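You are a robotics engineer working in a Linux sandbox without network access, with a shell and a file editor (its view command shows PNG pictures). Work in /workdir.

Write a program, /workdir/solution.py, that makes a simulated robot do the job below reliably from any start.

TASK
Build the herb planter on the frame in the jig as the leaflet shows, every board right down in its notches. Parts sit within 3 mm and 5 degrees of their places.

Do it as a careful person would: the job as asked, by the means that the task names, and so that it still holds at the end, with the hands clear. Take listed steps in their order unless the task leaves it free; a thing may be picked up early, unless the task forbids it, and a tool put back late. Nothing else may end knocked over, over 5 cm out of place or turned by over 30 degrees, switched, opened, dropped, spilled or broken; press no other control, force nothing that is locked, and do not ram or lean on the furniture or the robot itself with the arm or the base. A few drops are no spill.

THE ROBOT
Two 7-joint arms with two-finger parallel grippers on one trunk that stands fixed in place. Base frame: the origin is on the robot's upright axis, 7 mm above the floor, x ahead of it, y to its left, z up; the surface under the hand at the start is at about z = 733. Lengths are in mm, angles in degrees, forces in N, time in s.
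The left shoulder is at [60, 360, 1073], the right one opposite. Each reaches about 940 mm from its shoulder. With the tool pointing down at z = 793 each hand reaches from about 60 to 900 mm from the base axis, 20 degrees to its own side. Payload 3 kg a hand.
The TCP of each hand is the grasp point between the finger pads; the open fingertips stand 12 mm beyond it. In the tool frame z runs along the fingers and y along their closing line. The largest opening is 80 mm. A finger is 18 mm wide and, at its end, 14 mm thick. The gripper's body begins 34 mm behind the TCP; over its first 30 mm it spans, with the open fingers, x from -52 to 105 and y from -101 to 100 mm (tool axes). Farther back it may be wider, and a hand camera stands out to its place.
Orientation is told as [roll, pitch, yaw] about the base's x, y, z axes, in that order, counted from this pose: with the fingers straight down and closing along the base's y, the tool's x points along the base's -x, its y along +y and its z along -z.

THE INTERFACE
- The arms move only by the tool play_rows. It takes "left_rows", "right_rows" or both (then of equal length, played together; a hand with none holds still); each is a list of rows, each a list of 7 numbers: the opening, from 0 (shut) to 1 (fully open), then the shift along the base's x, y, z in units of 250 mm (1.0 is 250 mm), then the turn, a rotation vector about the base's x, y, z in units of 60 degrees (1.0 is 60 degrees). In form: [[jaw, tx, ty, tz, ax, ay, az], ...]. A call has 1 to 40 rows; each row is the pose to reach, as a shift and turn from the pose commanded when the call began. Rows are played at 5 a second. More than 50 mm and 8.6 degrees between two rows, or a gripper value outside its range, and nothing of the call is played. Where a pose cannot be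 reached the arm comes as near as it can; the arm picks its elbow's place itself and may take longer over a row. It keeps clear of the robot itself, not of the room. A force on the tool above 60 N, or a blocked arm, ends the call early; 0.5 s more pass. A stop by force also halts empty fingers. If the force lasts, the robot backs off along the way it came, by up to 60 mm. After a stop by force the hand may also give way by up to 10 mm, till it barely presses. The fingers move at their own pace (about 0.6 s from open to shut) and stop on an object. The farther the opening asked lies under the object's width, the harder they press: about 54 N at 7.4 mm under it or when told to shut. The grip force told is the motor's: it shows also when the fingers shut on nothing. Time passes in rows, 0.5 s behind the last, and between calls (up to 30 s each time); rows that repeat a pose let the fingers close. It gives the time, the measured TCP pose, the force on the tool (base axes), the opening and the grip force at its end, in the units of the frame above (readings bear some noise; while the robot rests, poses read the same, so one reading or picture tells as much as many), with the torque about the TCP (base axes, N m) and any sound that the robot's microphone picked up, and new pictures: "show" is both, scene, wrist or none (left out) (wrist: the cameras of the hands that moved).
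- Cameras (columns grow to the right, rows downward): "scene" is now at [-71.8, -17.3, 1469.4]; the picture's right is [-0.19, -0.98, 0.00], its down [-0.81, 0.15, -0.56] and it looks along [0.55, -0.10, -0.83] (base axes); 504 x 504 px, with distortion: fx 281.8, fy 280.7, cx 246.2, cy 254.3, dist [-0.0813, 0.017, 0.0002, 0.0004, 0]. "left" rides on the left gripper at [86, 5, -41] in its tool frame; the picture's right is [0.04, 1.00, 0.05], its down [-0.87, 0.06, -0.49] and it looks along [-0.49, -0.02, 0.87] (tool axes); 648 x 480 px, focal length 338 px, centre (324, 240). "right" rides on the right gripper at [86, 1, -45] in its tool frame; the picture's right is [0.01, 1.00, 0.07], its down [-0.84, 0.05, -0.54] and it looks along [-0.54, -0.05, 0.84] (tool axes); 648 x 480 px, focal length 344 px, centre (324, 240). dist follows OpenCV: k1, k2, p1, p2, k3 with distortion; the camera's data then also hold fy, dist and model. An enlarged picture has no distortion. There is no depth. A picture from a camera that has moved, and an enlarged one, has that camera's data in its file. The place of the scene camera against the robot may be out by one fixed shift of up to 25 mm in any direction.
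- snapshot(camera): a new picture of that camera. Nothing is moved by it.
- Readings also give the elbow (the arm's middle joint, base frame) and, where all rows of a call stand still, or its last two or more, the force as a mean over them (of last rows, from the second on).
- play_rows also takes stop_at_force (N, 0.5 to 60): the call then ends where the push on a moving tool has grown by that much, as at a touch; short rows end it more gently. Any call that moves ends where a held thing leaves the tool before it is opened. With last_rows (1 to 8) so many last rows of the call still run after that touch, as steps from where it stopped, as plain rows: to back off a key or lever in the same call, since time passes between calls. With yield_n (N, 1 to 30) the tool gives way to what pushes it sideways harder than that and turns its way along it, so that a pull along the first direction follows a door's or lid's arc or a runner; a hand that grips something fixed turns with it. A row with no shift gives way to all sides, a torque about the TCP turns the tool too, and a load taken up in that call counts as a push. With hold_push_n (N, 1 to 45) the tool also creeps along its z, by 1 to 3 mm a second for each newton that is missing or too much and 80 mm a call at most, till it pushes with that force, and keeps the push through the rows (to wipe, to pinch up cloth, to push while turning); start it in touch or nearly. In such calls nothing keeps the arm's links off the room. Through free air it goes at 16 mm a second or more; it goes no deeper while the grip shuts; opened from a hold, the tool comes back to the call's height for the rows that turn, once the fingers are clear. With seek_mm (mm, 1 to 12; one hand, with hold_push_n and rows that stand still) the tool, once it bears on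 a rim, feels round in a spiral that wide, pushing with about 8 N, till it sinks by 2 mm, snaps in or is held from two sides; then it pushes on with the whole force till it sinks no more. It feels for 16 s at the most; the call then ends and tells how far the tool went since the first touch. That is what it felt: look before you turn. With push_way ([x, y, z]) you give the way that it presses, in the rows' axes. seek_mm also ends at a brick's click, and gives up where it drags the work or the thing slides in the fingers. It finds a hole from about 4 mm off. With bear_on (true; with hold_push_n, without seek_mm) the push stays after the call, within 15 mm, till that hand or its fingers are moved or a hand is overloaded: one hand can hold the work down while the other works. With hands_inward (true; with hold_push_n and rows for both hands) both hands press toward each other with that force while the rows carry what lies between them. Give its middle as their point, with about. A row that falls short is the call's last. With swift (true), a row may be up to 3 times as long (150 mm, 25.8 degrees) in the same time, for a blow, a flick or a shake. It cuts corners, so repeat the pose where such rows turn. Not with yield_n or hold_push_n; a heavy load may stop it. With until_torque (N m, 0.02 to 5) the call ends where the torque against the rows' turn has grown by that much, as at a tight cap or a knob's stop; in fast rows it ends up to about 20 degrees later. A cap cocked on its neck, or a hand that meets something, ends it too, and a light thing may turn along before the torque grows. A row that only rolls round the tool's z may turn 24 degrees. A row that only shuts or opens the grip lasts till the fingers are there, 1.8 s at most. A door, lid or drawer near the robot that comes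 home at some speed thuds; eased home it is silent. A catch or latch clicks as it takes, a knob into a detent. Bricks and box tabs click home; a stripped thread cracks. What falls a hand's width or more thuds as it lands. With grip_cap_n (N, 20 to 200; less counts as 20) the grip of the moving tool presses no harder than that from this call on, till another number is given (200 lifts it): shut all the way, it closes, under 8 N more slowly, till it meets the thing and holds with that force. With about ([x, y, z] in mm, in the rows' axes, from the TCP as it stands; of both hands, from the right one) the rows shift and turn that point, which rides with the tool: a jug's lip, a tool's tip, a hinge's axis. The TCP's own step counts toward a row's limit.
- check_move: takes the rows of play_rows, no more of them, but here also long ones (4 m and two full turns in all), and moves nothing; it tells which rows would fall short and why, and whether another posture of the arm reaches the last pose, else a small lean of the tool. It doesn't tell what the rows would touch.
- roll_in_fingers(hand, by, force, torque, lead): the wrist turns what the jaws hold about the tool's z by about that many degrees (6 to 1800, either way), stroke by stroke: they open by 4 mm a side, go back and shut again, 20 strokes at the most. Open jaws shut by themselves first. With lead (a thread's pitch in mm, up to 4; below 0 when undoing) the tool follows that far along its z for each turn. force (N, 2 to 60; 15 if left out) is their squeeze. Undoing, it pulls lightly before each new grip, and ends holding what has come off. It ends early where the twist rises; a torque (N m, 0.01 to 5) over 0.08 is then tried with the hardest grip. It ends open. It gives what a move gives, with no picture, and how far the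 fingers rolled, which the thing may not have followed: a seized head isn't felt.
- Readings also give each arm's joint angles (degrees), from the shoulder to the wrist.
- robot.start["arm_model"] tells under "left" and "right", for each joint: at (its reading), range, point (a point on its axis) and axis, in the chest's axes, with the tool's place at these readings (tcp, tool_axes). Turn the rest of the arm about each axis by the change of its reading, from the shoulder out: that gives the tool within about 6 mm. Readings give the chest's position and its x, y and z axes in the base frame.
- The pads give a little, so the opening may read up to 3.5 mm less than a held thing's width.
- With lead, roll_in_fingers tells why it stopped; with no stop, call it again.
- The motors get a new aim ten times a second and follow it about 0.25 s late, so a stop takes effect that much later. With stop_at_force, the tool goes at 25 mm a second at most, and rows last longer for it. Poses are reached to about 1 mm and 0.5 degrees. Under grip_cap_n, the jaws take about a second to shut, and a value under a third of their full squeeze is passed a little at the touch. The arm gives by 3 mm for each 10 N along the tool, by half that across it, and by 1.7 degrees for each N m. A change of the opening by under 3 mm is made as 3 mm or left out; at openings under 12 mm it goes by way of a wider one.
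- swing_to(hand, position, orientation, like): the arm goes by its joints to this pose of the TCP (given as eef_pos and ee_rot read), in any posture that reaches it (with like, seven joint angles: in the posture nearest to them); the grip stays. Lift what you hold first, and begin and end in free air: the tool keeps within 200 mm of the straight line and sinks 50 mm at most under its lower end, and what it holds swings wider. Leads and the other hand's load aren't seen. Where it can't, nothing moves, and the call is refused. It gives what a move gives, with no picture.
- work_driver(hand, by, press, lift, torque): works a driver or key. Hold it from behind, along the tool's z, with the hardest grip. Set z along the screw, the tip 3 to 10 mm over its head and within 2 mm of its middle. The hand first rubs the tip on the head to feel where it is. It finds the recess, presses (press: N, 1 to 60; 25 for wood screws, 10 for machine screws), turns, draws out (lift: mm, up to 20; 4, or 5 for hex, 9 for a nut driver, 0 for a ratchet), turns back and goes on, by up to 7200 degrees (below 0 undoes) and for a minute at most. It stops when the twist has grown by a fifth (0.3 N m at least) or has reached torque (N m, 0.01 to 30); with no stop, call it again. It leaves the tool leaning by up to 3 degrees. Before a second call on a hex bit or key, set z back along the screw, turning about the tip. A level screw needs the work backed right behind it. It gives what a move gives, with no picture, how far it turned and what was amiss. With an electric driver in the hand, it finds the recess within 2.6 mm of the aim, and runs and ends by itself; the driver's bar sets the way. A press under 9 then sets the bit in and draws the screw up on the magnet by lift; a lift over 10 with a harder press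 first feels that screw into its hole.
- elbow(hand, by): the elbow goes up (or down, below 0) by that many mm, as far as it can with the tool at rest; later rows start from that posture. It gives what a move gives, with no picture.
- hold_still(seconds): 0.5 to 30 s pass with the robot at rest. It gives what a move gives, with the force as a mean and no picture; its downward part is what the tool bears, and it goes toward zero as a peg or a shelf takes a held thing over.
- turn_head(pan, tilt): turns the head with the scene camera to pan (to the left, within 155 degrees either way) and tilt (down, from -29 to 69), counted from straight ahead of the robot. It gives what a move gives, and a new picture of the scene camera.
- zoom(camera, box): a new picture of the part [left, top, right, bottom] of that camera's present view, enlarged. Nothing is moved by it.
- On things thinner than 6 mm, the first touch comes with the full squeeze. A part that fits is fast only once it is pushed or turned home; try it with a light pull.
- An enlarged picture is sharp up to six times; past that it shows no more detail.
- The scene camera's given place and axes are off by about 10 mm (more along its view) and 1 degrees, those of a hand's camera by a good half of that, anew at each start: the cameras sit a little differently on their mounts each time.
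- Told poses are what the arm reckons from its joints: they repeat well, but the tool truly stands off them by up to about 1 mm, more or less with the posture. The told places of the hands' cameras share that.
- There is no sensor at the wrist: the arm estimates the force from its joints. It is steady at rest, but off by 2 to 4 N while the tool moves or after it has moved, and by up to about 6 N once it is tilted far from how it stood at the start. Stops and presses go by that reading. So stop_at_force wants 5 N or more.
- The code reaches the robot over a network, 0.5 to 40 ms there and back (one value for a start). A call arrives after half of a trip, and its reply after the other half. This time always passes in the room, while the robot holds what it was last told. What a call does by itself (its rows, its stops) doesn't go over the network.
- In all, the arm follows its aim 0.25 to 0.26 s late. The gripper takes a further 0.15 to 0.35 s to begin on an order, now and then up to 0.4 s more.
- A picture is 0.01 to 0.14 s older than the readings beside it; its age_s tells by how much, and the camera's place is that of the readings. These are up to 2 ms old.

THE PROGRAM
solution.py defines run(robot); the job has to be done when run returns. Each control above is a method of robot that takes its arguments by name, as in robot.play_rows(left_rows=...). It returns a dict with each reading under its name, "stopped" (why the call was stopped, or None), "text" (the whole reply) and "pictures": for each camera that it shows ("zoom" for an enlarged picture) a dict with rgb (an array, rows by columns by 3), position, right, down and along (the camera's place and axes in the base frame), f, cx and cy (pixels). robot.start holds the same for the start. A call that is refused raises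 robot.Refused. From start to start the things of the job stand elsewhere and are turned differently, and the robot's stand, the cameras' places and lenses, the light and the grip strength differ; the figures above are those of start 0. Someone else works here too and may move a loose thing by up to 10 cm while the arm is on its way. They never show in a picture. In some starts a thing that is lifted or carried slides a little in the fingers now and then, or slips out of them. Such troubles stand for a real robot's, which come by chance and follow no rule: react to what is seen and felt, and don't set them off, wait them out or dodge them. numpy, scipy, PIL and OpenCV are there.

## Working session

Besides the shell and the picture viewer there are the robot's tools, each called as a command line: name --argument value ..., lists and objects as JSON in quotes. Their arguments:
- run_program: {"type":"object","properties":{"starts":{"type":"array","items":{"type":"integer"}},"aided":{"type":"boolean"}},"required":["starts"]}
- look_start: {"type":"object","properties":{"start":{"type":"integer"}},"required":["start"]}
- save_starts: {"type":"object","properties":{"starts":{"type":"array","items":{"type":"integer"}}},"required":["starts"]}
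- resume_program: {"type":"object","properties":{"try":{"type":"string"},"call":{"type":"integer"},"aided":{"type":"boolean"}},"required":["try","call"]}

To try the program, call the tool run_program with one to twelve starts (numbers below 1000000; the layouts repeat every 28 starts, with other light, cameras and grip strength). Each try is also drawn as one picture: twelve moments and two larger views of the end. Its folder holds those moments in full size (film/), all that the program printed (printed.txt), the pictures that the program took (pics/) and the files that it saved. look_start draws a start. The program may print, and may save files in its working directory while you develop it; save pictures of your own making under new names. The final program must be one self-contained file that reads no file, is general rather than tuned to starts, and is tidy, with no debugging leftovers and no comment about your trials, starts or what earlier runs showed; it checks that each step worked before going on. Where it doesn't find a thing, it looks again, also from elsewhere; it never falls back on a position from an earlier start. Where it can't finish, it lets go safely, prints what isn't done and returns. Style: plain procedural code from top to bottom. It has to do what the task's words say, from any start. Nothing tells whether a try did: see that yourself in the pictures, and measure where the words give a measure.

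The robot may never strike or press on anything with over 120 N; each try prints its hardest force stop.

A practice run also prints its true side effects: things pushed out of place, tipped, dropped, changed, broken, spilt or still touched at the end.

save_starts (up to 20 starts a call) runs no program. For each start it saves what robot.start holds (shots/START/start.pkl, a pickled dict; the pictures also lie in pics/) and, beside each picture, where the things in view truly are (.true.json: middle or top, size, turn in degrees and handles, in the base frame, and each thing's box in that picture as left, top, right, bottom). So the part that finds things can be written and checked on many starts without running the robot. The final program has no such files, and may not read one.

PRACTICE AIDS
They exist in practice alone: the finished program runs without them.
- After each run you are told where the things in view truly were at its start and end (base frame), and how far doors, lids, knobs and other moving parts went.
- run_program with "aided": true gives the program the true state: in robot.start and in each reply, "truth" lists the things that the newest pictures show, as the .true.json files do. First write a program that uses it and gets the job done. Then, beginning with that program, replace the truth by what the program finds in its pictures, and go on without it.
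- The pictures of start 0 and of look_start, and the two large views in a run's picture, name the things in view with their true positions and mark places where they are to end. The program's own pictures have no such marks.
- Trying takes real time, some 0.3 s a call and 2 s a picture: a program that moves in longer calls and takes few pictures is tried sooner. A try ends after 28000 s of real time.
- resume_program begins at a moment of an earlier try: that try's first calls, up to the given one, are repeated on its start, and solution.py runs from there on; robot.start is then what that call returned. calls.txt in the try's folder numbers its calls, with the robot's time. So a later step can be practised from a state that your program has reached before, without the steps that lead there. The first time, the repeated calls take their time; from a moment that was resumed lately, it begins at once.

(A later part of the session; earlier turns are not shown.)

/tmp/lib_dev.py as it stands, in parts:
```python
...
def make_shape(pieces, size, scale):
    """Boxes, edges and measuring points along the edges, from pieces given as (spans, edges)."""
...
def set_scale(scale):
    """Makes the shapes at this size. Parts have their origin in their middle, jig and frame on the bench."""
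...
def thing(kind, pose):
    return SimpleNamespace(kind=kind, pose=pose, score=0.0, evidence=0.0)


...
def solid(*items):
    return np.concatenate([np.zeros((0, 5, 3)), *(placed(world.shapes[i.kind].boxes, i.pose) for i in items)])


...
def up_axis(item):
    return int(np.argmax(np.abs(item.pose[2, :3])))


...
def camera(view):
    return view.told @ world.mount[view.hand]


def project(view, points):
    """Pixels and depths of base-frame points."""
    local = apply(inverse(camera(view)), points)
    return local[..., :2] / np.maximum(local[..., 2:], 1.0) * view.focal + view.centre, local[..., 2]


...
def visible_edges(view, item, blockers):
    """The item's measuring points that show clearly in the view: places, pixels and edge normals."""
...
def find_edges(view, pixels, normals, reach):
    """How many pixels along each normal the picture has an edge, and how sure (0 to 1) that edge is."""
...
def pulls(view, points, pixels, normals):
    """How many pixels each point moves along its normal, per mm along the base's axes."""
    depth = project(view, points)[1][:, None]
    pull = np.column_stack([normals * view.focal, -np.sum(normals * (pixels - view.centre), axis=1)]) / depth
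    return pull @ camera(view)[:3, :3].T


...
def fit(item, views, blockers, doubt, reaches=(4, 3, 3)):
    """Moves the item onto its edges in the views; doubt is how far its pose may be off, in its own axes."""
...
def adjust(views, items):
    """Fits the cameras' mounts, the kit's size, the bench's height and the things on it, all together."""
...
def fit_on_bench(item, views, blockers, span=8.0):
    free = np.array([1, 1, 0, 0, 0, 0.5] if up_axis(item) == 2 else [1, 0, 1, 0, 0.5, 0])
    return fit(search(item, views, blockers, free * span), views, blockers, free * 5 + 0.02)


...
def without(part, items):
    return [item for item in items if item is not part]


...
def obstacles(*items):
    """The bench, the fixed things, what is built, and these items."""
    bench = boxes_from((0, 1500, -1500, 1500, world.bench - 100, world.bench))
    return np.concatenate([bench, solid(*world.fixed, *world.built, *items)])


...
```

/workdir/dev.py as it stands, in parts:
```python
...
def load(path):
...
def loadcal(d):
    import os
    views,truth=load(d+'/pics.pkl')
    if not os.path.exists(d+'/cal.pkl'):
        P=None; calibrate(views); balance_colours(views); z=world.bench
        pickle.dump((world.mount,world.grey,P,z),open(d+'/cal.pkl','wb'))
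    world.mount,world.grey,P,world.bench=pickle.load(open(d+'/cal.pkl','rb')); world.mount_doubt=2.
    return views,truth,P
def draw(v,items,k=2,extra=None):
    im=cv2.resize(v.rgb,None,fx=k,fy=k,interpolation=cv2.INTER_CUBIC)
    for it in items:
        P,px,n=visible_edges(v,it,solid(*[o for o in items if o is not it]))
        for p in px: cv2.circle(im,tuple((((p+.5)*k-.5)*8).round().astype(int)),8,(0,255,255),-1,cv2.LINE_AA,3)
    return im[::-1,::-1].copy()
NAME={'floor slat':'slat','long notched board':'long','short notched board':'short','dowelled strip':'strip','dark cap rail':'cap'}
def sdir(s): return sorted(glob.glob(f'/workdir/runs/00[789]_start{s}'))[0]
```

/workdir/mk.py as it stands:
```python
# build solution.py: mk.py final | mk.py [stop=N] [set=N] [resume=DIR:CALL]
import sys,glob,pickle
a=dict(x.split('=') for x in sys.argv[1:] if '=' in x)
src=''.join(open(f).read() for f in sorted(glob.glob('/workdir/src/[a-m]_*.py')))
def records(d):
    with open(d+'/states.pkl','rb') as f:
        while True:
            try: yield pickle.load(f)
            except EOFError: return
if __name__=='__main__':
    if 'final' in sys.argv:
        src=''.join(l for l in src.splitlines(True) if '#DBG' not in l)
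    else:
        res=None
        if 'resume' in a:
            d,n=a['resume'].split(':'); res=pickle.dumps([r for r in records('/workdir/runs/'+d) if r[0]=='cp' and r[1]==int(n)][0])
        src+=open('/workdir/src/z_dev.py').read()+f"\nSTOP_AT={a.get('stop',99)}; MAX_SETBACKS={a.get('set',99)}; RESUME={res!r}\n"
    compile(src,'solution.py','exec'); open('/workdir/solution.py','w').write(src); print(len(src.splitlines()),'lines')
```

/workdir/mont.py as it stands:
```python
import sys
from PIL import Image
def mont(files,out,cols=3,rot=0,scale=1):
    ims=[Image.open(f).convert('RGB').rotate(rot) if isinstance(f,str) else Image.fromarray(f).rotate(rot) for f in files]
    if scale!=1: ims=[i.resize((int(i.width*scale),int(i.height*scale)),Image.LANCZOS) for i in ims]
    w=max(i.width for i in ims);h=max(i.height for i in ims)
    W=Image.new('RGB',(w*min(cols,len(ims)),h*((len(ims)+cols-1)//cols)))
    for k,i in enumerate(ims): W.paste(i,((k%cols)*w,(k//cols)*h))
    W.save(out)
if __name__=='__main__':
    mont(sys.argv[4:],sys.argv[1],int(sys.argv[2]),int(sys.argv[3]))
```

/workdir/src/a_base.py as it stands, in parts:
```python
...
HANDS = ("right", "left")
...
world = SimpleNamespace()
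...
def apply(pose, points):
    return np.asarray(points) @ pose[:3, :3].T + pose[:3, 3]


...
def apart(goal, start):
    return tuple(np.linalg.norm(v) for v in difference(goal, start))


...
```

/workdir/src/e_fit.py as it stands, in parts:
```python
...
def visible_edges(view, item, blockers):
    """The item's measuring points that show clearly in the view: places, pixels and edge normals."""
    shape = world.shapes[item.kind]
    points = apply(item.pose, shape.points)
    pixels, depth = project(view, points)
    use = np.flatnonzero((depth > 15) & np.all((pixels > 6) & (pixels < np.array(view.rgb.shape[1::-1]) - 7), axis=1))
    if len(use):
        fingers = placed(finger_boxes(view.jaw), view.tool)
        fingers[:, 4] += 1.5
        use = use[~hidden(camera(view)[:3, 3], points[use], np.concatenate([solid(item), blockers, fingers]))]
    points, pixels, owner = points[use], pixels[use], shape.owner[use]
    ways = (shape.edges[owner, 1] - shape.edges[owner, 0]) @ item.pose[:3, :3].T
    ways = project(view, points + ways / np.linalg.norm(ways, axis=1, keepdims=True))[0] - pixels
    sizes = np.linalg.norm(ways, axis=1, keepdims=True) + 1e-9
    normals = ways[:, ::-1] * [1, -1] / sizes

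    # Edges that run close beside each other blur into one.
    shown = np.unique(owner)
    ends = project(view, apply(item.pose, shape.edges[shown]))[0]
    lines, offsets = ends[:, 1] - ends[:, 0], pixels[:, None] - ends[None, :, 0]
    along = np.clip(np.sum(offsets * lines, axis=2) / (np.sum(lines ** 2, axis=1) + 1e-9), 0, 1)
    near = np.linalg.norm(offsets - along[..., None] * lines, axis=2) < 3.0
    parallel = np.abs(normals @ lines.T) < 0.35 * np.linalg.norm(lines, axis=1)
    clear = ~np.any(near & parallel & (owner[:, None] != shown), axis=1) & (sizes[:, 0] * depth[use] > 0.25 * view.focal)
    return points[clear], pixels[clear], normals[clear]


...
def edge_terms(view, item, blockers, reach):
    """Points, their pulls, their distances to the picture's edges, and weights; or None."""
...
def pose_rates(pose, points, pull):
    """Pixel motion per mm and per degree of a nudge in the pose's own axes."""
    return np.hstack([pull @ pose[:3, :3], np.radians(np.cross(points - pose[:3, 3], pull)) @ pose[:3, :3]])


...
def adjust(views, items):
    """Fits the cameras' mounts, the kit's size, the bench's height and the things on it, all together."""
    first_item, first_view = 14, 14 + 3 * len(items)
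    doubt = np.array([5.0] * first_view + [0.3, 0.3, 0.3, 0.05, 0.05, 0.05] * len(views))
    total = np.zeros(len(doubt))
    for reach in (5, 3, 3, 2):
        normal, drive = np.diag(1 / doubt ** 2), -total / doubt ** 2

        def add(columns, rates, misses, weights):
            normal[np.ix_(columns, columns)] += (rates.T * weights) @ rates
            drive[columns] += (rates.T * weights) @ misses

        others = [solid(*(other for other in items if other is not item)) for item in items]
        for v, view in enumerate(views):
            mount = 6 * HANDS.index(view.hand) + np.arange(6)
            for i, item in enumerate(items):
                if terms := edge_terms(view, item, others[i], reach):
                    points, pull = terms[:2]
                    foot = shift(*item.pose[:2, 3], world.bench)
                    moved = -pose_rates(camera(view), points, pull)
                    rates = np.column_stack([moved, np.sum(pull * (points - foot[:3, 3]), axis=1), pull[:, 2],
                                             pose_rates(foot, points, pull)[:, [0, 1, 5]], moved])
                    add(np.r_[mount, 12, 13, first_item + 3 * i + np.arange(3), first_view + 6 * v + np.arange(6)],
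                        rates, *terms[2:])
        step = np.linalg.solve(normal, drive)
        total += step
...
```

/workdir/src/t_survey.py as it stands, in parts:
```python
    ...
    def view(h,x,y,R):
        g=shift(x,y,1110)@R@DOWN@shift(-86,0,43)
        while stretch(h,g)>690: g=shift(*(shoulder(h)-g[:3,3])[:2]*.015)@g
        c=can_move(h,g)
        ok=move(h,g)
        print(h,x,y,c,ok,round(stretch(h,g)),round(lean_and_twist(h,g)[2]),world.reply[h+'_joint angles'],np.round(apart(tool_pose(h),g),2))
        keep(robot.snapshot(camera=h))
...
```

```bash
cd /workdir && sed -n 30,150p runs/010_start0/calls.txt | tr '\n' ';'; echo; python - <<'E'
import mk,pickle,glob
from types import SimpleNamespace
pics=sorted(glob.glob('runs/010_start0/pics/*.png'))[3:]
k=0
for r in mk.records('runs/010_start0'):
    if r[0]=='view':
        t=[(x['centre'],x['yaw']) for x in r[4] if 'slat' in x['name']]
        if 60<r[1]<145: print(r[1],pics[k] if k<len(pics) else None,t)
        k+=1
print(k,len(pics))
E
```

```text
30 41.2 s play_rows;31 41.2 s snapshot;32 42.9 s play_rows;33 42.9 s snapshot;34 46.0 s play_rows;35 46.0 s snapshot;36 49.1 s play_rows;37 55.6 s play_rows;38 55.6 s snapshot;39 57.1 s play_rows;40 57.1 s snapshot;41 60.3 s play_rows;42 60.3 s snapshot;43 63.0 s play_rows;44 63.0 s snapshot;45 65.1 s play_rows;46 65.1 s snapshot;47 68.0 s play_rows;48 68.0 s snapshot;49 70.2 s play_rows;50 91.1 s play_rows;51 91.1 s snapshot;52 92.0 s play_rows;53 94.1 s play_rows;54 97.0 s play_rows;55 98.8 s play_rows;56 98.8 s snapshot;57 103.6 s play_rows;58 103.6 s snapshot;59 104.5 s play_rows;60 106.6 s play_rows;61 108.5 s play_rows;62 109.8 s play_rows;63 113.7 s play_rows;64 113.7 s snapshot;65 114.8 s play_rows;66 114.8 s snapshot;67 116.0 s play_rows;68 117.9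 s play_rows;69 119.5 s play_rows;70 121.2 s play_rows;71 121.2 s snapshot;72 124.9 s play_rows;73 124.9 s snapshot;74 125.8 s play_rows;75 128.2 s play_rows;76 130.0 s play_rows;77 131.3 s play_rows;78 134.8 s play_rows;79 134.8 s snapshot;80 135.9 s play_rows;81 136.0 s snapshot;82 137.1 s play_rows;83 139.0 s play_rows;84 140.7 s play_rows;85 142.4 s play_rows;86 142.5 s snapshot;87 146.0 s play_rows;88 146.0 s snapshot;89 146.9 s play_rows;90 149.1 s play_rows;91 150.9 s play_rows;92 152.2 s play_rows;93 155.5 s play_rows;94 155.5 s snapshot;95 156.6 s play_rows;96 156.6 s snapshot;97 157.8 s play_rows;98 159.7 s play_rows;99 161.4 s play_rows;100 163.1 s play_rows;101 163.1 s snapshot;102 163.3 s check_move;103 163.3 s check_move;104 163.3 s check_move;105 163.3 s check_move;106 165.9 s play_rows;107 165.9 s snapshot;108 166.9 s play_rows;109 169.2 s play_rows;110 170.5 s play_rows;111 171.8 s play_rows;112 175.3 s play_rows;113 175.4 s snapshot;114 176.5 s play_rows;115 176.5 s snapshot;116 177.6 s play_rows;117 180.3 s play_rows;118 182.3 s play_rows;119 184.0 s play_rows;120 184.0 s snapshot;121 184.1 s check_move;122 187.7 s play_rows;123 187.7 s snapshot;124 188.6 s play_rows;125 190.9 s play_rows;126 192.2 s play_rows;127 193.6 s play_rows;128 196.9 s play_rows;129 196.9 s snapshot;130 198.0 s play_rows;131 198.0 s snapshot;132 199.2 s play_rows;133 200.7 s play_rows;134 201.6 s play_rows;135 202.7 s play_rows;136 202.7 s snapshot;137 203.8 s play_rows;138 203.8 s snapshot;139 205.0 s play_rows;140 206.2 s play_rows;141 207.2 s play_rows;142 208.1 s play_rows;143 208.1 s snapshot;144 209.2 s play_rows;145 209.2 s snapshot;146 210.4 s play_rows;147 211.7 s play_rows;148 212.6 s play_rows;149 213.6 s play_rows;150 213.6 s snapshot;
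64 runs/010_start0/pics/078_right.png [([843.0, -562.0, 741.0], -6.0), ([651.0, -143.0, 815.0], 174.0), ([589.0, -722.0, 741.0], -35.0)]
66 runs/010_start0/pics/080_right.png [([843.0, -562.0, 741.0], -6.0), ([651.0, -144.0, 782.0], 174.0), ([589.0, -722.0, 741.0], -35.0)]
71 runs/010_start0/pics/086_right.png [([843.0, -562.0, 741.0], -6.0), ([652.0, -144.0, 763.0], 174.0), ([589.0, -722.0, 741.0], -35.0)]
73 runs/010_start0/pics/089_right.png [([843.0, -562.0, 741.0], -6.0), ([652.0, -144.0, 763.0], 174.0), ([589.0, -722.0, 741.0], -35.0)]
79 runs/010_start0/pics/096_right.png [([645.0, -206.0, 815.0], -6.0), ([652.0, -144.0, 763.0], 174.0), ([589.0, -722.0, 741.0], -35.0)]
81 runs/010_start0/pics/098_right.png [([644.0, -206.0, 782.0], -6.0), ([652.0, -144.0, 763.0], 174.0), ([589.0, -722.0, 741.0], -35.0)]
86 runs/010_start0/pics/104_right.png [([645.0, -206.0, 763.0], -7.0), ([652.0, -144.0, 763.0], 174.0), ([589.0, -722.0, 741.0], -35.0)]
88 runs/010_start0/pics/106_right.png [([645.0, -206.0, 763.0], -7.0), ([652.0, -144.0, 763.0], 174.0), ([589.0, -722.0, 741.0], -35.0)]
94 runs/010_start0/pics/113_right.png [([645.0, -206.0, 763.0], -7.0), ([652.0, -144.0, 763.0], 174.0), ([638.0, -268.0, 816.0], -6.0)]
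96 runs/010_start0/pics/115_right.png [([645.0, -206.0, 763.0], -7.0), ([652.0, -144.0, 763.0], 174.0), ([638.0, -269.0, 782.0], -6.0)]
101 runs/010_start0/pics/121_right.png [([645.0, -206.0, 763.0], -7.0), ([652.0, -144.0, 763.0], 174.0), ([638.0, -269.0, 763.0], -6.0)]
107 runs/010_start0/pics/127_right.png [([645.0, -206.0, 763.0], -7.0), ([652.0, -144.0, 763.0], 174.0), ([638.0, -269.0, 763.0], -6.0)]
113 runs/010_start0/pics/134_right.png [([645.0, -206.0, 763.0], -7.0), ([652.0, -144.0, 763.0], 174.0), ([638.0, -269.0, 763.0], -6.0)]
115 runs/010_start0/pics/136_right.png [([645.0, -206.0, 763.0], -7.0), ([652.0, -144.0, 763.0], 174.0), ([638.0, -269.0, 763.0], -6.0)]
120 runs/010_start0/pics/142_right.png [([641.0, -206.0, 763.0], -7.0), ([652.0, -144.0, 763.0], 174.0), ([638.0, -269.0, 763.0], -6.0)]
123 runs/010_start0/pics/145_right.png [([641.0, -206.0, 763.0], -7.0), ([652.0, -144.0, 763.0], 174.0), ([638.0, -269.0, 763.0], -6.0)]
129 runs/010_start0/pics/152_right.png [([641.0, -206.0, 763.0], -7.0), ([652.0, -144.0, 763.0], 174.0), ([638.0, -269.0, 763.0], -6.0)]
131 runs/010_start0/pics/154_right.png [([641.0, -206.0, 763.0], -7.0), ([652.0, -144.0, 763.0], 174.0), ([638.0, -269.0, 763.0], -6.0)]
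136 runs/010_start0/pics/160_right.png [([628.0, -204.0, 766.0], -4.0), ([652.0, -144.0, 763.0], 174.0), ([639.0, -269.0, 763.0], -6.0)]
138 runs/010_start0/pics/162_right.png [([628.0, -204.0, 766.0], -4.0), ([652.0, -144.0, 763.0], 174.0), ([639.0, -269.0, 763.0], -6.0)]
143 runs/010_start0/pics/167_right.png [([624.0, -204.0, 763.0], -3.0), ([652.0, -144.0, 763.0], 174.0), ([639.0, -269.0, 763.0], -6.0)]
156 156
```

```bash
cd /workdir && cat runs/010_start18/log.txt | cut -c1-220 | head -40; sed -n 120,400p runs/010_start0/log.txt | cut -c1-160 | grep -v "in hand\|planter\|hover\|above" | head -60
```

```text
  43   64.7 loose [3, 6, 6, 2, 2] [0.61 0.63 0.69]
  43   64.7 --- checkpoint 0 elbows [-147.0, 438.0, 1314.1] [-147.0, -369.0, 1325.1]
  43   64.7 SLIDE right cap [ 876.18 -124.05  776.61] [ 0.62 -0.15 -0.77] [-25.  -43.3   0. ]
  46   84.2 confirm cap [ 0.49  0.36 -0.   -0.    0.    0.07] 0.79 False
  48   87.3 feel [ 0.23 -0.51  0.19 -0.27 -0.14 -0.07] [-0.7, 0.6, -0.2] None
  49   90.1 feel [ 0.53 -0.01 -0.21 -0.27 -0.14 -0.07] [0.2, 0.9, -1.7] None
  51   91.8 confirm cap [-2.66  0.08 -0.   -0.    0.   -0.07] 0.19 True
  51   91.8 SETBACK things are not where they were
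  91  145.7 loose [3, 6, 6, 2, 2] [0.68 0.69 0.69]
  91  145.7 --- checkpoint 0 elbows [-146.0, 462.0, 1305.1] [-146.0, -363.8, 1326.1]
  91  145.7 SLIDE right cap [ 873.46 -128.3   776.61] [ 0.62 -0.16 -0.77] [-25.  -43.3   0. ]
  93  161.0 confirm cap [ 0.52  0.7  -0.    0.    0.    0.07] 0.76 False
  95  164.1 feel [ 0.33  0.19  0.29 -0.12  0.13 -0.28] [0.3, 1.1, 0.0] None
  96  167.1 feel [ 0.43 -0.   -0.01  0.17  0.06  0.08] [-0.2, 0.4, -2.0] None
  98  168.9 confirm cap [-2.8  -2.53 -0.    0.    0.    0.03] 0.19 True
  98  168.9 SETBACK things are not where they were
 100  174.2 --- checkpoint 0 elbows [-145.0, 462.1, 1305.0] [-141.9, -326.0, 1327.1]
 100  174.2 END 0
 194  258.6 feel [ 0.57  0.65 30.39  0.11  0.23  0.12] [-2.1, 2.4, 3.6] stopped in row 4 (right hand): the force on the tool changed by as much as was asked; th
 201  264.1 feel [ 0.11  1.21 31.28  0.48 -0.3   0.2 ] [0.7, 0.9, 3.3] stopped in row 4 (right hand): the force on the tool changed by as much as was asked; the
 208  269.5 feel [ 0.22  0.92 30.78  0.28 -0.23  0.21] [0.4, 0.3, 3.8] stopped in row 4 (right hand): the force on the tool changed by as much as was asked; the
 215  274.9 feel [ 1.25  0.48 30.54  0.45 -0.24  0.1 ] [-1.2, 0.7, 3.4] stopped in row 4 (right hand): the force on the tool changed by as much as was asked; th
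 222  280.4 feel [ 0.63  0.75 30.91  0.4   0.09  0.18] [0.8, 2.8, 3.5] stopped in row 4 (right hand): the force on the tool changed by as much as was asked; the
 224  281.3 SET DOWN [ 453.2  -209.88  777.81]
 226  285.2 feel [ 0.9   1.08  1.69  0.24 -0.2   0.1 ] [0.9, 2.9, 2.7] None
 228  287.6 --- checkpoint 4 elbows [-144.9, 464.1, 1305.0] [204.0, -313.1, 1362.0]
 229  287.6 PICK right long 2 [ 455.9  -187.3   751.05] grip [-28.74   0.    13.94] jaw 30.79 cost 2.38 True
 231  289.0 confirm long [ 3.96  0.71  0.   -0.    0.    0.21] 0.76 False
 233  292.1 feel [-0.48  0.39 -0.3  -0.07 -0.11  0.16] [-1.7, 0.0, 1.5] None
 234  293.6 grip 14.1 14.79 54.1 [-1.2, -0.3, 2.0]
 238  296.6 SET DOWN [ 453.41 -208.88  774.45]
 240  300.5 feel [ 0.69 -0.32  0.75 -0.34  0.04  0.1 ] [1.2, 1.0, 2.8] None
 242  302.9 --- checkpoint 4 elbows [-144.9, 464.1, 1305.0] [208.0, -311.0, 1359.9]
 243  302.9 PICK right long 2 [ 455.49 -187.03  750.28] grip [-28.74  -0.    13.94] jaw 30.79 cost 2.38 True
 245  304.3 confirm long [ 1.2  -0.69  0.   -0.    0.   -0.15] 0.71 False
 247  307.4 feel [ 0.03  0.09  0.25  0.13 -0.12  0.07] [-0.2, 2.3, -0.8] None
 248  308.7 grip 14.1 14.79 54.0 [0.0, 2.3, -0.5]
 252  311.8 SET DOWN [ 453.21 -209.3   773.17]
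 254  315.7 feel [ 0.59  0.5   1.43  0.24  0.11 -0.07] [1.3, 0.3, 5.8] None
 256  317.9 --- checkpoint 4 elbows [-144.9, 464.1, 1305.0] [210.1, -311.1, 1359.1]
 257  317.9 PICK right long 2 [ 456.16 -187.16  750.6 ] grip [-28.74  -0.    13.94] jaw 30.79 cost 2.38 True
 259  319.3 confirm long [ 0.12  0.16 -0.   -0.    0.    0.03] 0.74 False
 261  322.6 feel [ 0.63  0.31  0.27  0.08  0.04 -0.05] [-0.8, 1.5, -0.6] None
 262  323.9 grip 14.1 14.79 54.1 [-0.9, 1.6, -0.4]
 269  330.4 feel [-0.45  0.92 30.07  0.17 -0.11 -0.36] [-0.2, -0.7, 2.8] stopped in row 3 (right hand): the force on the tool changed by as much as was asked; t
 271  331.3 SET DOWN [ 453.25 -208.77  774.1 ]
 273  335.2 feel [ 0.75  0.37  1.4  -0.02  0.15  0.21] [0.3, 2.4, 6.0] None
 275  337.6 --- checkpoint 4 elbows [-144.9, 464.1, 1305.0] [210.0, -310.9, 1359.0]
 276  337.6 PICK right long 2 [ 456.01 -186.9   750.86] grip [-28.74   0.    13.94] jaw 30.79 cost 2.38 True
 278  339.0 confirm long [ 0.29  0.06 -0.   -0.   -0.    0.05] 0.75 False
 280  342.1 feel [-0.1   0.36  0.   -0.08 -0.14 -0.18] [-1.1, -0.5, 1.7] None
 281  343.4 grip 14.1 14.79 54.4 [-1.0, -0.6, 1.7]
 285  346.4 SET DOWN [ 453.23 -209.17  774.08]
 287  350.4 feel [1.07 0.77 1.02 0.01 0.05 0.34] [2.9, -0.3, 2.9] None
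 289  352.6 --- checkpoint 4 elbows [-144.9, 464.1, 1305.0] [210.1, -312.1, 1359.1]
 290  352.6 PICK right long 2 [ 455.33 -186.69  750.5 ] grip [-28.74   0.    13.94] jaw 30.79 cost 2.38 True
 292  353.9 confirm long [ 0.88  0.08 -0.   -0.    0.   -0.13] 0.73 False
 294  357.2 feel [ 0.75  0.03 -0.12  0.01  0.13 -0.  ] [-0.4, -0.8, 2.4] None
 295  358.5 grip 14.1 14.79 54.2 [0.0, -0.9, 2.3]
 299  361.6 SET DOWN [ 453.19 -209.4   773.18]
 301  365.5 feel [ 0.31  0.5   1.52  0.2  -0.05 -0.  ] [0.4, 2.0, 3.6] None
 303  367.9 --- checkpoint 4 elbows [-144.9, 464.1, 1305.0] [209.9, -313.0, 1359.0]
 304  367.9 PICK right long 2 [ 455.93 -186.49  750.68] grip [-28.74  -0.    13.94] jaw 30.79 cost 2.38 True
 306  369.3 confirm long [-0.07 -0.03  0.   -0.   -0.    0.04] 0.74 False
 308  372.4 feel [ 0.5   0.02  0.17 -0.18  0.24 -0.12] [0.7, -0.1, 0.7] None
 309  373.7 grip 14.1 14.79 54.3 [1.0, -0.3, 0.7]
 313  376.7 SET DOWN [ 453.25 -209.46  773.64]
 315  380.6 feel [ 0.25  0.26  1.66  0.2  -0.04  0.08] [1.4, -0.1, 3.3] None
 317  383.1 --- checkpoint 4 elbows [-144.9, 464.1, 1305.0] [210.1, -313.0, 1359.1]
 318  383.1 PICK right long 2 [ 456.06 -186.52  750.31] grip [-28.74   0.    13.94] jaw 30.79 cost 2.38 True
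 320  384.4 confirm long [ 0.39 -0.09  0.   -0.    0.   -0.08] 0.7 False
 322  387.7 feel [ 0.35 -0.29 -0.26 -0.    0.02  0.18] [0.2, 0.3, 1.0] None
 323  389.0 grip 14.1 14.79 53.4 [-0.7, -0.2, 4.5]
 327  392.0 SET DOWN [ 453.15 -209.48  772.78]
 329  395.9 feel [ 0.55  0.28  1.62  0.34 -0.13 -0.1 ] [-0.6, -0.6, 3.8] None
 331  398.4 --- checkpoint 4 elbows [-144.9, 464.1, 1305.0] [211.0, -312.8, 1359.0]
 332  398.4 PICK right long 2 [ 456.09 -186.95  750.53] grip [-28.74   0.    13.94] jaw 30.79 cost 2.38 True
 334  399.7 confirm long [ 0.71  0.48 -0.   -0.    0.    0.12] 0.75 False
```

```bash
cd /workdir && cat > rv.py <<'E'
# helpers to load the views of a run: from rv import *; R=runviews('010_start18'); v=use(R[call])
from dev import *
import mk,json
def runviews(d):
    d='/workdir/runs/'+d
    pics=[p for p in sorted(glob.glob(d+'/pics/*.png'),key=lambda p:int(p.split('/')[-1].split('_')[0])) if not p.split('/')[-1].startswith('000')]
    recs=[r for r in mk.records(d) if r[0]=='view']
    pics=pics[-len(recs):] if len(pics)>=len(recs) else pics
    return {r[1]:(r,p) for r,p in zip(recs,pics)}
def setworld(st):
    st=dict(st); ls=st.pop('leaflet_shape'); world.shapes={'leaflet':ls}; vars(world).update(st)
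    if 'scale' in st: set_scale(world.scale)
def mkview(rp):
    r,p=rp; rgb=np.asarray(Image.open(p).convert('RGB'))
    return SimpleNamespace(rgb=rgb,smooth=cv2.GaussianBlur(np.float32(rgb),(0,0),0.8),truth=r[4],**r[3])
def use(rp):
    setworld(rp[0][2]); return mkview(rp)
def cps(d): return {r[1]:r for r in mk.records('/workdir/runs/'+d) if r[0]=='cp'}
def usecp(r):
    setworld(r[2]); world.bare=np.float32(cv2.imdecode(r[3],0)); world.robot=SimpleNamespace(start=r[4])
def note(*a): print(*a)
if __name__=='__main__':
    R=runviews(sys.argv[1]); ims=[]
    for c in sys.argv[2:]:
        v=use(R[int(c)]); its=[*world.fixed[:2],*world.built,*world.loose]
        if world.held[v.hand]: its.append(thing(world.held[v.hand].kind,v.tool@world.held[v.hand].pose))
        k=2 if len(sys.argv)<4 else 1.25 if len(sys.argv)<7 else 0.85
        ims.append(draw(v,its,k))
    n=1 if len(ims)==1 else 2 if len(ims)<5 else 3
    while len(ims)%n: ims.append(ims[0]*0)
    Image.fromarray(np.vstack([np.hstack(ims[i:i+n]) for i in range(0,len(ims),n)])).save('/tmp/v.png')
E
python rv.py 010_start18 46 51 && python -c "
from rv import *
R=runviews('010_start18'); v=use(R[46]); print(world.bench,world.scale,[(p.pose[:3,3],up_axis(p)) for p in world.loose if p.kind=='cap'],v.truth[0])"
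```

```text
746.5847932134268 0.9406397832452194 [(array([ 876.98, -124.24,  754.11]), 2), (array([803.49, -95.88, 754.11]), 2)] {'name': 'floor slat', 'centre': [804.0, -287.0, 753.0], 'size': [87.0, 38.0, 15.0], 'yaw': 85.0, 'tilt': 0, 'foot_top_z': [745.0, 760.0]}
```

View /tmp/v.png

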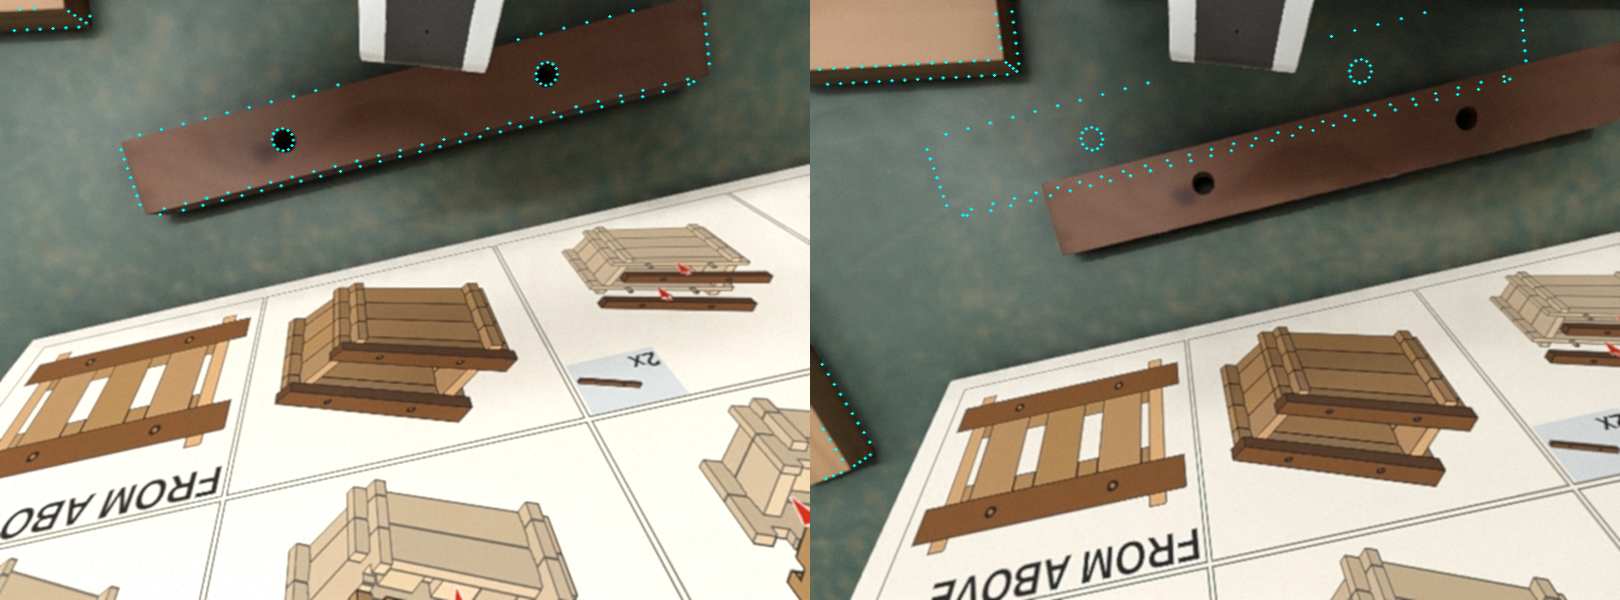

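```bash
cd /workdir && cat > t10.py <<'E'
from rv import *
for run,calls in (('010_start0',[51,58,73,88,107,123,177]),('010_start18',[46,93])):
    R=runviews(run)
    for c in calls:
        v=use(R[c]); out=[]
        for p in world.loose:
            bl=obstacles(*without(p,world.loose))[1:]
            if len(visible_edges(v,p,bl)[0])<40: continue
            s=fit_on_bench(thing(p.kind,p.pose),[v],bl,4.)
            free=np.array([1,1,1,0,0,.5] if up_axis(p)==2 else [1,1,1,0,.5,0])
            s=fit(s,[v],bl,free*2+.02,reaches=(4,3,3,3))
            out.append((p.kind,round(apart(v.told,p.pose)[0]),round(float(s.pose[2,3]-p.pose[2,3]),1)))
        print(run,c,round(world.bench,1),round(world.scale,4),out)
    print([t['size'] for t in v.truth][:5],[t['foot_top_z'] for t in v.truth])
    v=use(R[calls[0]])
    views=[mkview(R[c]) for c in R if c<=calls[0]]
    adjust(views,world.fixed[:2]+world.loose); print('adjusted',world.bench,world.scale)
    adjust(views+[mkview(R[calls[0]]) for _ in range(4)],world.fixed[:2]+world.loose); print('adjusted',world.bench,world.scale)
E
python t10.py
```

```text
010_start0 51 731.3 1.0561 [('cap', 177, -0.2)]
010_start0 58 731.3 1.0561 [('slat', 155, 0.2), ('short', 265, -0.1), ('cap', 295, -0.1), ('cap', 357, -0.2)]
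010_start0 73 731.3 1.0561 [('slat', 142, 0.1)]
010_start0 88 731.3 1.0561 [('slat', 154, 0.2), ('long', 127, -1.1)]
010_start0 107 731.3 1.0561 [('long', 187, 0.5), ('long', 211, -0.4), ('long', 188, -0.7), ('long', 204, -1.1), ('strip', 204, -0.7)]
010_start0 123 731.3 1.0561 [('long', 233, -1.4), ('long', 187, 0.6), ('long', 191, -0.8), ('strip', 241, -0.3), ('strip', 204, -0.7)]
010_start0 177 731.3 1.0561 [('long', 221, -0.9), ('long', 186, 0.4), ('strip', 214, -0.3), ('strip', 227, -0.5)]
[[97.0, 42.0, 17.0], [97.0, 42.0, 17.0], [97.0, 42.0, 17.0], [253.0, 15.0, 42.0], [253.0, 15.0, 42.0]] [[755.0, 772.0], [755.0, 772.0], [755.0, 772.0], [733.0, 774.0], [733.0, 774.0], [733.0, 748.0], [733.0, 774.0], [733.0, 774.0], [733.0, 774.0], [733.0, 748.0], [733.0, 774.0], [743.0, 784.0], [733.0, 774.0], [733.0, 774.0], [733.0, 774.0], [733.0, 769.0]]
adjusted 731.1030199199124 1.0561019258901243
adjusted 730.6234700541465 1.056331152959957
010_start18 46 746.6 0.9406 [('cap', 178, -0.8)]
010_start18 93 746.6 0.9406 [('cap', 179, -1.0)]
[[87.0, 38.0, 15.0], [87.0, 38.0, 15.0], [87.0, 38.0, 15.0], [226.0, 13.0, 37.0], [226.0, 13.0, 37.0]] [[745.0, 760.0], [745.0, 760.0], [745.0, 760.0], [745.0, 758.0], [745.0, 758.0], [745.0, 782.0], [745.0, 782.0], [745.0, 782.0], [745.0, 782.0], [745.0, 782.0], [745.0, 782.0], [745.0, 782.0], [745.0, 758.0], [745.0, 782.0], [745.0, 758.0], [745.0, 777.0]]
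adjusted 746.5916423604665 0.9408480478195013
adjusted 746.1912204478058 0.9415328879388526
```

```bash
cd /workdir && cat t6.py; cat all20.sh; cat > t11.py <<'E'
from rv import *
R=runviews('010_start0'); v=use(R[58])
ims=[]
for hand in HANDS:
    views=[mkview(R[c]) for c in R if c<50 and R[c][0][3]['hand']==hand]
    med=np.median([x.rgb for x in views],axis=0).astype(np.uint8); v=views[0]
    for im in (med,):
        k=2.5
        im=cv2.resize(im,None,fx=k,fy=k,interpolation=cv2.INTER_CUBIC)
        for s in (-1,1):
            for P in itertools.product((-9,9),(s*40,s*54),(12,-7)):
                p=project(v,apply(v.tool,P))[0]; cv2.circle(im,tuple((((p+.5)*k-.5)*8).round().astype(int)),16,(255,0,0),-1,cv2.LINE_AA,3)
        ims.append(im[int(300*k):])
Image.fromarray(np.vstack(ims)).save('/tmp/v.png')
E
python t11.py
```

```text
from dev import *
import dev
dev.USE_FINGERS=False
F=[]
for s in map(int,sys.argv[1:]):
    views,truth,P=loadcal(sdir(s))
    t=[time.time()]; wood=wood_map(views); t+=[time.time()]
    fx=find_jig(views,wood); t+=[time.time()]; s0=world.scale
    if not fx: print(s,'NO JIG'); continue
    lf=(find_leaflet(views,fx[0])+[None])[0]; wood=np.where(around(fx[0],-660,660,-395,420),wood,0); t+=[time.time()]
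    parts=find_parts(views,wood,fx+([lf] if lf else [])); t+=[time.time()]
    adjust(views,fx+parts); t+=[time.time()]
    print(s,np.diff(t).round(1),round(s0*240,1),round(world.scale*240,1),round(world.bench,2),truth[0]['foot_top_z'],'frame',round(fx[1].score,2),fx[0].pose[:2,3].round(),round(heading(fx[0].pose)),'leaflet',lf and ((inverse(fx[0].pose)@lf.pose)[:3,3].round(),float(round(heading(inverse(fx[0].pose)@lf.pose),1)),round(world.shapes['leaflet'].boxes[0,4,0])))
    print('  ',[sum(p.kind==k for p in parts) for k in ('slat','long','short','strip','cap')],np.sort([p.score for p in parts])[:3],end='')
    E=[]
    for th in truth:
        p=min(parts,key=lambda p:np.linalg.norm(p.pose[:2,3]-th['centre'][:2])); e=p.pose[:2,3]-th['centre'][:2]
        if p.kind!=NAME[th['name']] or np.abs(e).max()>3: print('   WRONG',th['name'],th['centre'],p.kind,e)
        else: E.append(e)
    print('   err',np.mean(E,0),np.std(E,0),np.abs(E).max().round(1))
    pickle.dump((fx,lf,parts,world.scale,world.bench,world.mount,world.shapes.get('leaflet'),wood),open(sdir(s)+'/found.pkl','wb'))
export OMP_NUM_THREADS=1 OPENBLAS_NUM_THREADS=1
python $1 0 1 2 3 4 5 6 7 8 9 > /tmp/a.txt 2>&1 &
python $1 10 11 12 13 14 15 16 17 18 19 > /tmp/b.txt 2>&1; wait; cat /tmp/a.txt /tmp/b.txt
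```

View /tmp/v.png

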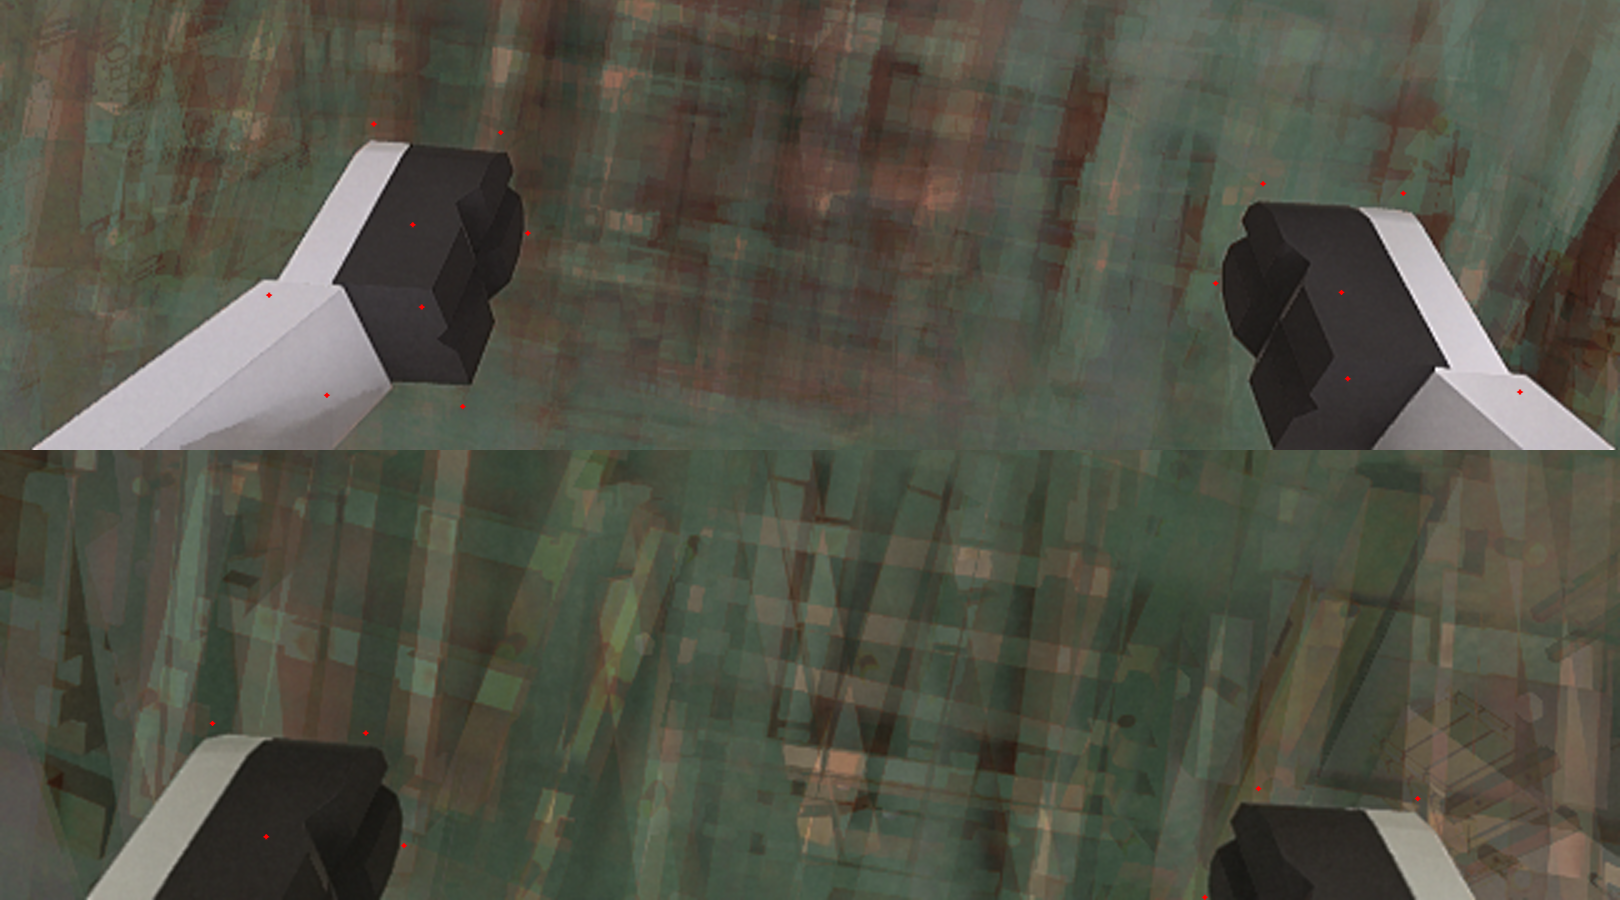

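```bash
cd /workdir && cat > t12.py <<'E'
from dev import *
for s in map(int,sys.argv[1:]):
    views,truth,P=loadcal(sdir(s))
    fx,lf,parts,sc,world.bench,world.mount,_,wood=pickle.load(open(sdir(s)+'/found.pkl','rb')); set_scale(sc)
    zs=[]
    for t in truth:
        k=NAME[t['name']]; f,tp=t['foot_top_z']; H=tp-f
        h=min([16,14,39.4],key=lambda h:abs(h*sc-H)) if k!='slat' else 16
        if k=='strip': continue
        if k!='slat' and h==16: h=14
        zs+=[(f-.5,f+.5),(tp-h*sc-.55,tp-h*sc+.55),(t['centre'][2]-h*sc/2-.53,t['centre'][2]-h*sc/2+.53)]
    zs=np.array(zs); tb=(zs[:,0].max()+zs[:,1].min())/2
    out=[]
    for hand in HANDS:
        vs=[v for v in views if v.hand==hand]; v=vs[0]
        v.smooth=np.median([x.smooth for x in vs],axis=0).astype(np.float32)
        r=[]
        for side in (-1,1):
            for a,b,d in (((9,side*42,10),(9,side*52,10),(0,0,1)),((8,side*51,-4),(8,side*51,8),(0,1,0))):
                P=apply(v.tool,np.linspace(a,b,8)); px=project(v,P)[0]; w=px[-1]-px[0]; n=np.tile(w[::-1]*[1,-1]/np.linalg.norm(w),(8,1))
                m,su=find_edges(v,px,n,9); pl=pulls(v,P,px,n)@(v.tool[:3,:3]@d)
                ok=px[:,1]<473
                r.append(np.median((m/pl)[ok]) if ok.any() else np.nan)
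        out.append(np.array(r)[[0,2,1,3]]); out.append(int(px[-1,1]))
    print(s,round(world.bench-tb,2),round(zs[:,1].min()-zs[:,0].max(),2),*out)
E
bash all20.sh t12.py
```

```text
0 -0.77 0.28 [-0.74 -0.41  1.23 -0.99] 391 [ 0.46  0.36  1.01 -1.21] 457
1 -0.13 0.43 [-0.69 -0.7   1.15 -1.03] 442 [-0.1  -0.03  1.45   nan] 486
2 0.63 0.28 [-1.13 -1.08  1.35 -1.33] 354 [-0.47 -0.39  0.42 -1.14] 393
3 0.39 0.31 [-0.79 -0.61  1.   -0.42] 354 [-0.28 -0.05  1.53 -1.24] 342
4 0.24 0.48 [-0.65 -0.48  0.85 -1.13] 373 [-0.49 -0.48  1.45 -1.26] 329
5 -0.02 0.43 [-0.28 -0.33  1.12 -0.55] 364 [-0.02 -0.02  0.52 -1.25] 427
6 -0.19 0.0 [ 0.15  0.13  1.24 -0.85] 365 [-0.52 -0.89  1.27 -1.05] 414
7 0.82 0.78 [-0.91 -0.85  1.23 -1.13] 431 [-0.91 -0.97  0.82 -1.44] 358
8 -0.08 0.31 [ 0.18  0.17  1.3  -1.25] 364 [-0.37 -0.51  1.44 -0.7 ] 401
9 -0.58 0.15 [ 0.32  0.5   1.45 -1.68] 370 [-0.18 -0.4   1.06 -0.72] 386
10 -0.26 0.0 [-0.78 -0.74  1.57 -1.23] 369 [ 0.08 -0.16  1.27 -1.08] 427
11 1.08 0.18 [-1.05 -1.11  1.28 -1.18] 403 [-0.86 -0.88  0.98 -1.24] 434
12 0.25 0.38 [-0.55 -0.36  0.51 -1.28] 365 [-0.54 -0.54  0.75 -0.96] 370
13 0.52 0.25 [-0.37 -0.33  0.76 -0.87] 364 [-0.19 -0.45  1.38 -0.71] 397
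14 0.57 0.41 [-0.33 -0.24  0.87 -1.13] 405 [-1.05 -1.15  1.1  -1.14] 407
15 0.18 0.14 [-0.79 -0.74  1.1  -0.78] 358 [-0.07 -0.08  1.32 -1.38] 386
16 0.2 0.54 [-0.25 -0.33  1.37 -1.03] 388 [-0.55 -0.81  1.06 -1.02] 347
17 -0.22 0.46 [-0.39 -0.25  1.27 -0.91] 404 [-0.33 -0.32  1.34 -1.58] 367
18 0.75 0.44 [-1.22 -0.93  1.49 -1.24] 454 [-0.69 -0.76  1.73 -0.64] 423
19 -0.37 0.48 [-0.25  0.09  0.88 -1.31] 426 [-0.43 -0.59  0.67 -1.11] 395
```

```bash
cd /workdir && python - <<'E'
import re
p='src/e_fit.py'; s=open(p).read()
s=s.replace("    if len(use):\n        fingers","    if len(use) and item.kind != \"fingertips\":\n        fingers")
s=s.replace("""            mount = 6 * HANDS.index(view.hand) + np.arange(6)
""","""            mount = 6 * HANDS.index(view.hand) + np.arange(6)
            if terms := edge_terms(view, thing("fingertips", view.tool), solid(), reach + 1):
                add(mount, -pose_rates(camera(view), *terms[:2]), *terms[2:])
""")
s=s.replace("""    first_item, first_view = 14,""","""    marks = [[(9, 42, 9.55), (9, 52, 9.55)], [(8, 49.85, -4), (8, 49.85, 8)]]     # a tip's edge and its pad's border
    world.shapes["fingertips"] = make_shape([([], np.multiply(marks, (1, side, 1))) for side in (-1, 1)], (0, 0, 0), 1.0)
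    first_item, first_view = 14,""")
open(p,'w').write(s)
E
cat > t13.py <<'E'
from rv import *
def truebench(truth,sc):
    zs=[]
    for t in truth:
        k=NAME[t['name']]; f,tp=t['foot_top_z']; H=tp-f
        h=min([14,39.4],key=lambda h:abs(h*sc-H)) if k!='slat' else 16
        if k=='strip': continue
        zs+=[(f-.5,f+.5),(tp-h*sc-.55,tp-h*sc+.55),(t['centre'][2]-h*sc/2-.53,t['centre'][2]-h*sc/2+.53)]
    zs=np.array(zs); return (zs[:,0].max()+zs[:,1].min())/2
def rep(s,views,fx,parts,truth):
    b0=world.bench; adjust(views,fx+parts); tb=truebench(truth,world.scale)
    f=fit(thing('frame',fx[1].pose),views,solid(fx[0],*parts),[1,1,2,.01,.01,1]); j=fit(thing('jig',fx[0].pose),views,solid(fx[1],*parts),[1,1,2,.01,.01,1])
    E=[min(parts,key=lambda p:np.linalg.norm(p.pose[:2,3]-th['centre'][:2])).pose[:2,3]-th['centre'][:2] for th in truth]
    print(s,round(world.scale,3),np.array([b0-tb,world.bench-tb]),'frame, jig dz',np.array([f.pose[2,3],j.pose[2,3]])-world.bench,np.mean(E,0))
for s in map(int,sys.argv[1:]):
    views,truth,P=loadcal(sdir(s))
    fx,lf,parts,sc,world.bench,world.mount,_,wood=pickle.load(open(sdir(s)+'/found.pkl','rb')); set_scale(sc)
    rep(s,views,fx,parts,truth)
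    if s in (0,18):
        R=runviews(f'010_start{s}'); c0={0:51,18:46}[s]; v=use(R[c0]); rep(f'run{s}',[mkview(R[c]) for c in R if c<c0],world.fixed[:2],world.loose,truth)
E
bash all20.sh t13.py
```

```text
0 1.056 [-0.78 -0.64] frame, jig dz [0.49 0.24] [-0.37 -0.29]
run0 1.056 [-1.52 -0.9 ] frame, jig dz [0.5 0.2] [-0.39 -0.3 ]
1 1.075 [-0.13 -0.16] frame, jig dz [0.5  0.25] [-0.09 -1.14]
2 0.964 [0.63 0.27] frame, jig dz [0.56 0.19] [-0.3  -0.33]
3 0.962 [0.39 0.07] frame, jig dz [0.49 0.33] [ 0.41 -0.93]
4 0.965 [0.24 0.1 ] frame, jig dz [0.43 0.11] [-0.58  0.13]
5 0.985 [-0.03 -0.08] frame, jig dz [0.39 0.07] [-0.24 -0.47]
6 1.011 [-0.19  0.11] frame, jig dz [0.48 0.03] [0.18 0.05]
7 1.012 [0.83 0.43] frame, jig dz [0.46 0.09] [-0.3   0.33]
8 0.961 [-0.09  0.4 ] frame, jig dz [0.43 0.05] [-0.14  0.04]
9 0.974 [-0.59  0.35] frame, jig dz [0.44 0.03] [ 0.41 -0.13]
10 0.977 [-0.26 -0.06] frame, jig dz [0.45 0.04] [0.06 0.27]
11 0.955 [1.08 0.61] frame, jig dz [0.42 0.14] [-0.13  0.28]
12 0.958 [ 0.25 -0.08] frame, jig dz [0.45 0.17] [-0.18  0.49]
13 0.923 [0.51 0.39] frame, jig dz [0.44 0.13] [-0.29  0.2 ]
14 0.96 [0.57 0.43] frame, jig dz [0.43 0.15] [0.16 0.19]
15 1.075 [0.18 0.04] frame, jig dz [0.49 0.29] [-0.45  0.12]
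16 1.002 [0.2  0.24] frame, jig dz [0.5  0.21] [0.22 0.1 ]
17 0.938 [-0.22 -0.09] frame, jig dz [0.46 0.17] [0.08 0.36]
18 0.941 [0.75 0.52] frame, jig dz [0.5  0.12] [-1.15 -0.28]
run18 0.941 [1.43 0.53] frame, jig dz [0.45 0.1 ] [-1.12 -0.3 ]
19 0.964 [-0.38 -0.26] frame, jig dz [0.48 0.22] [0.21 0.  ]
```

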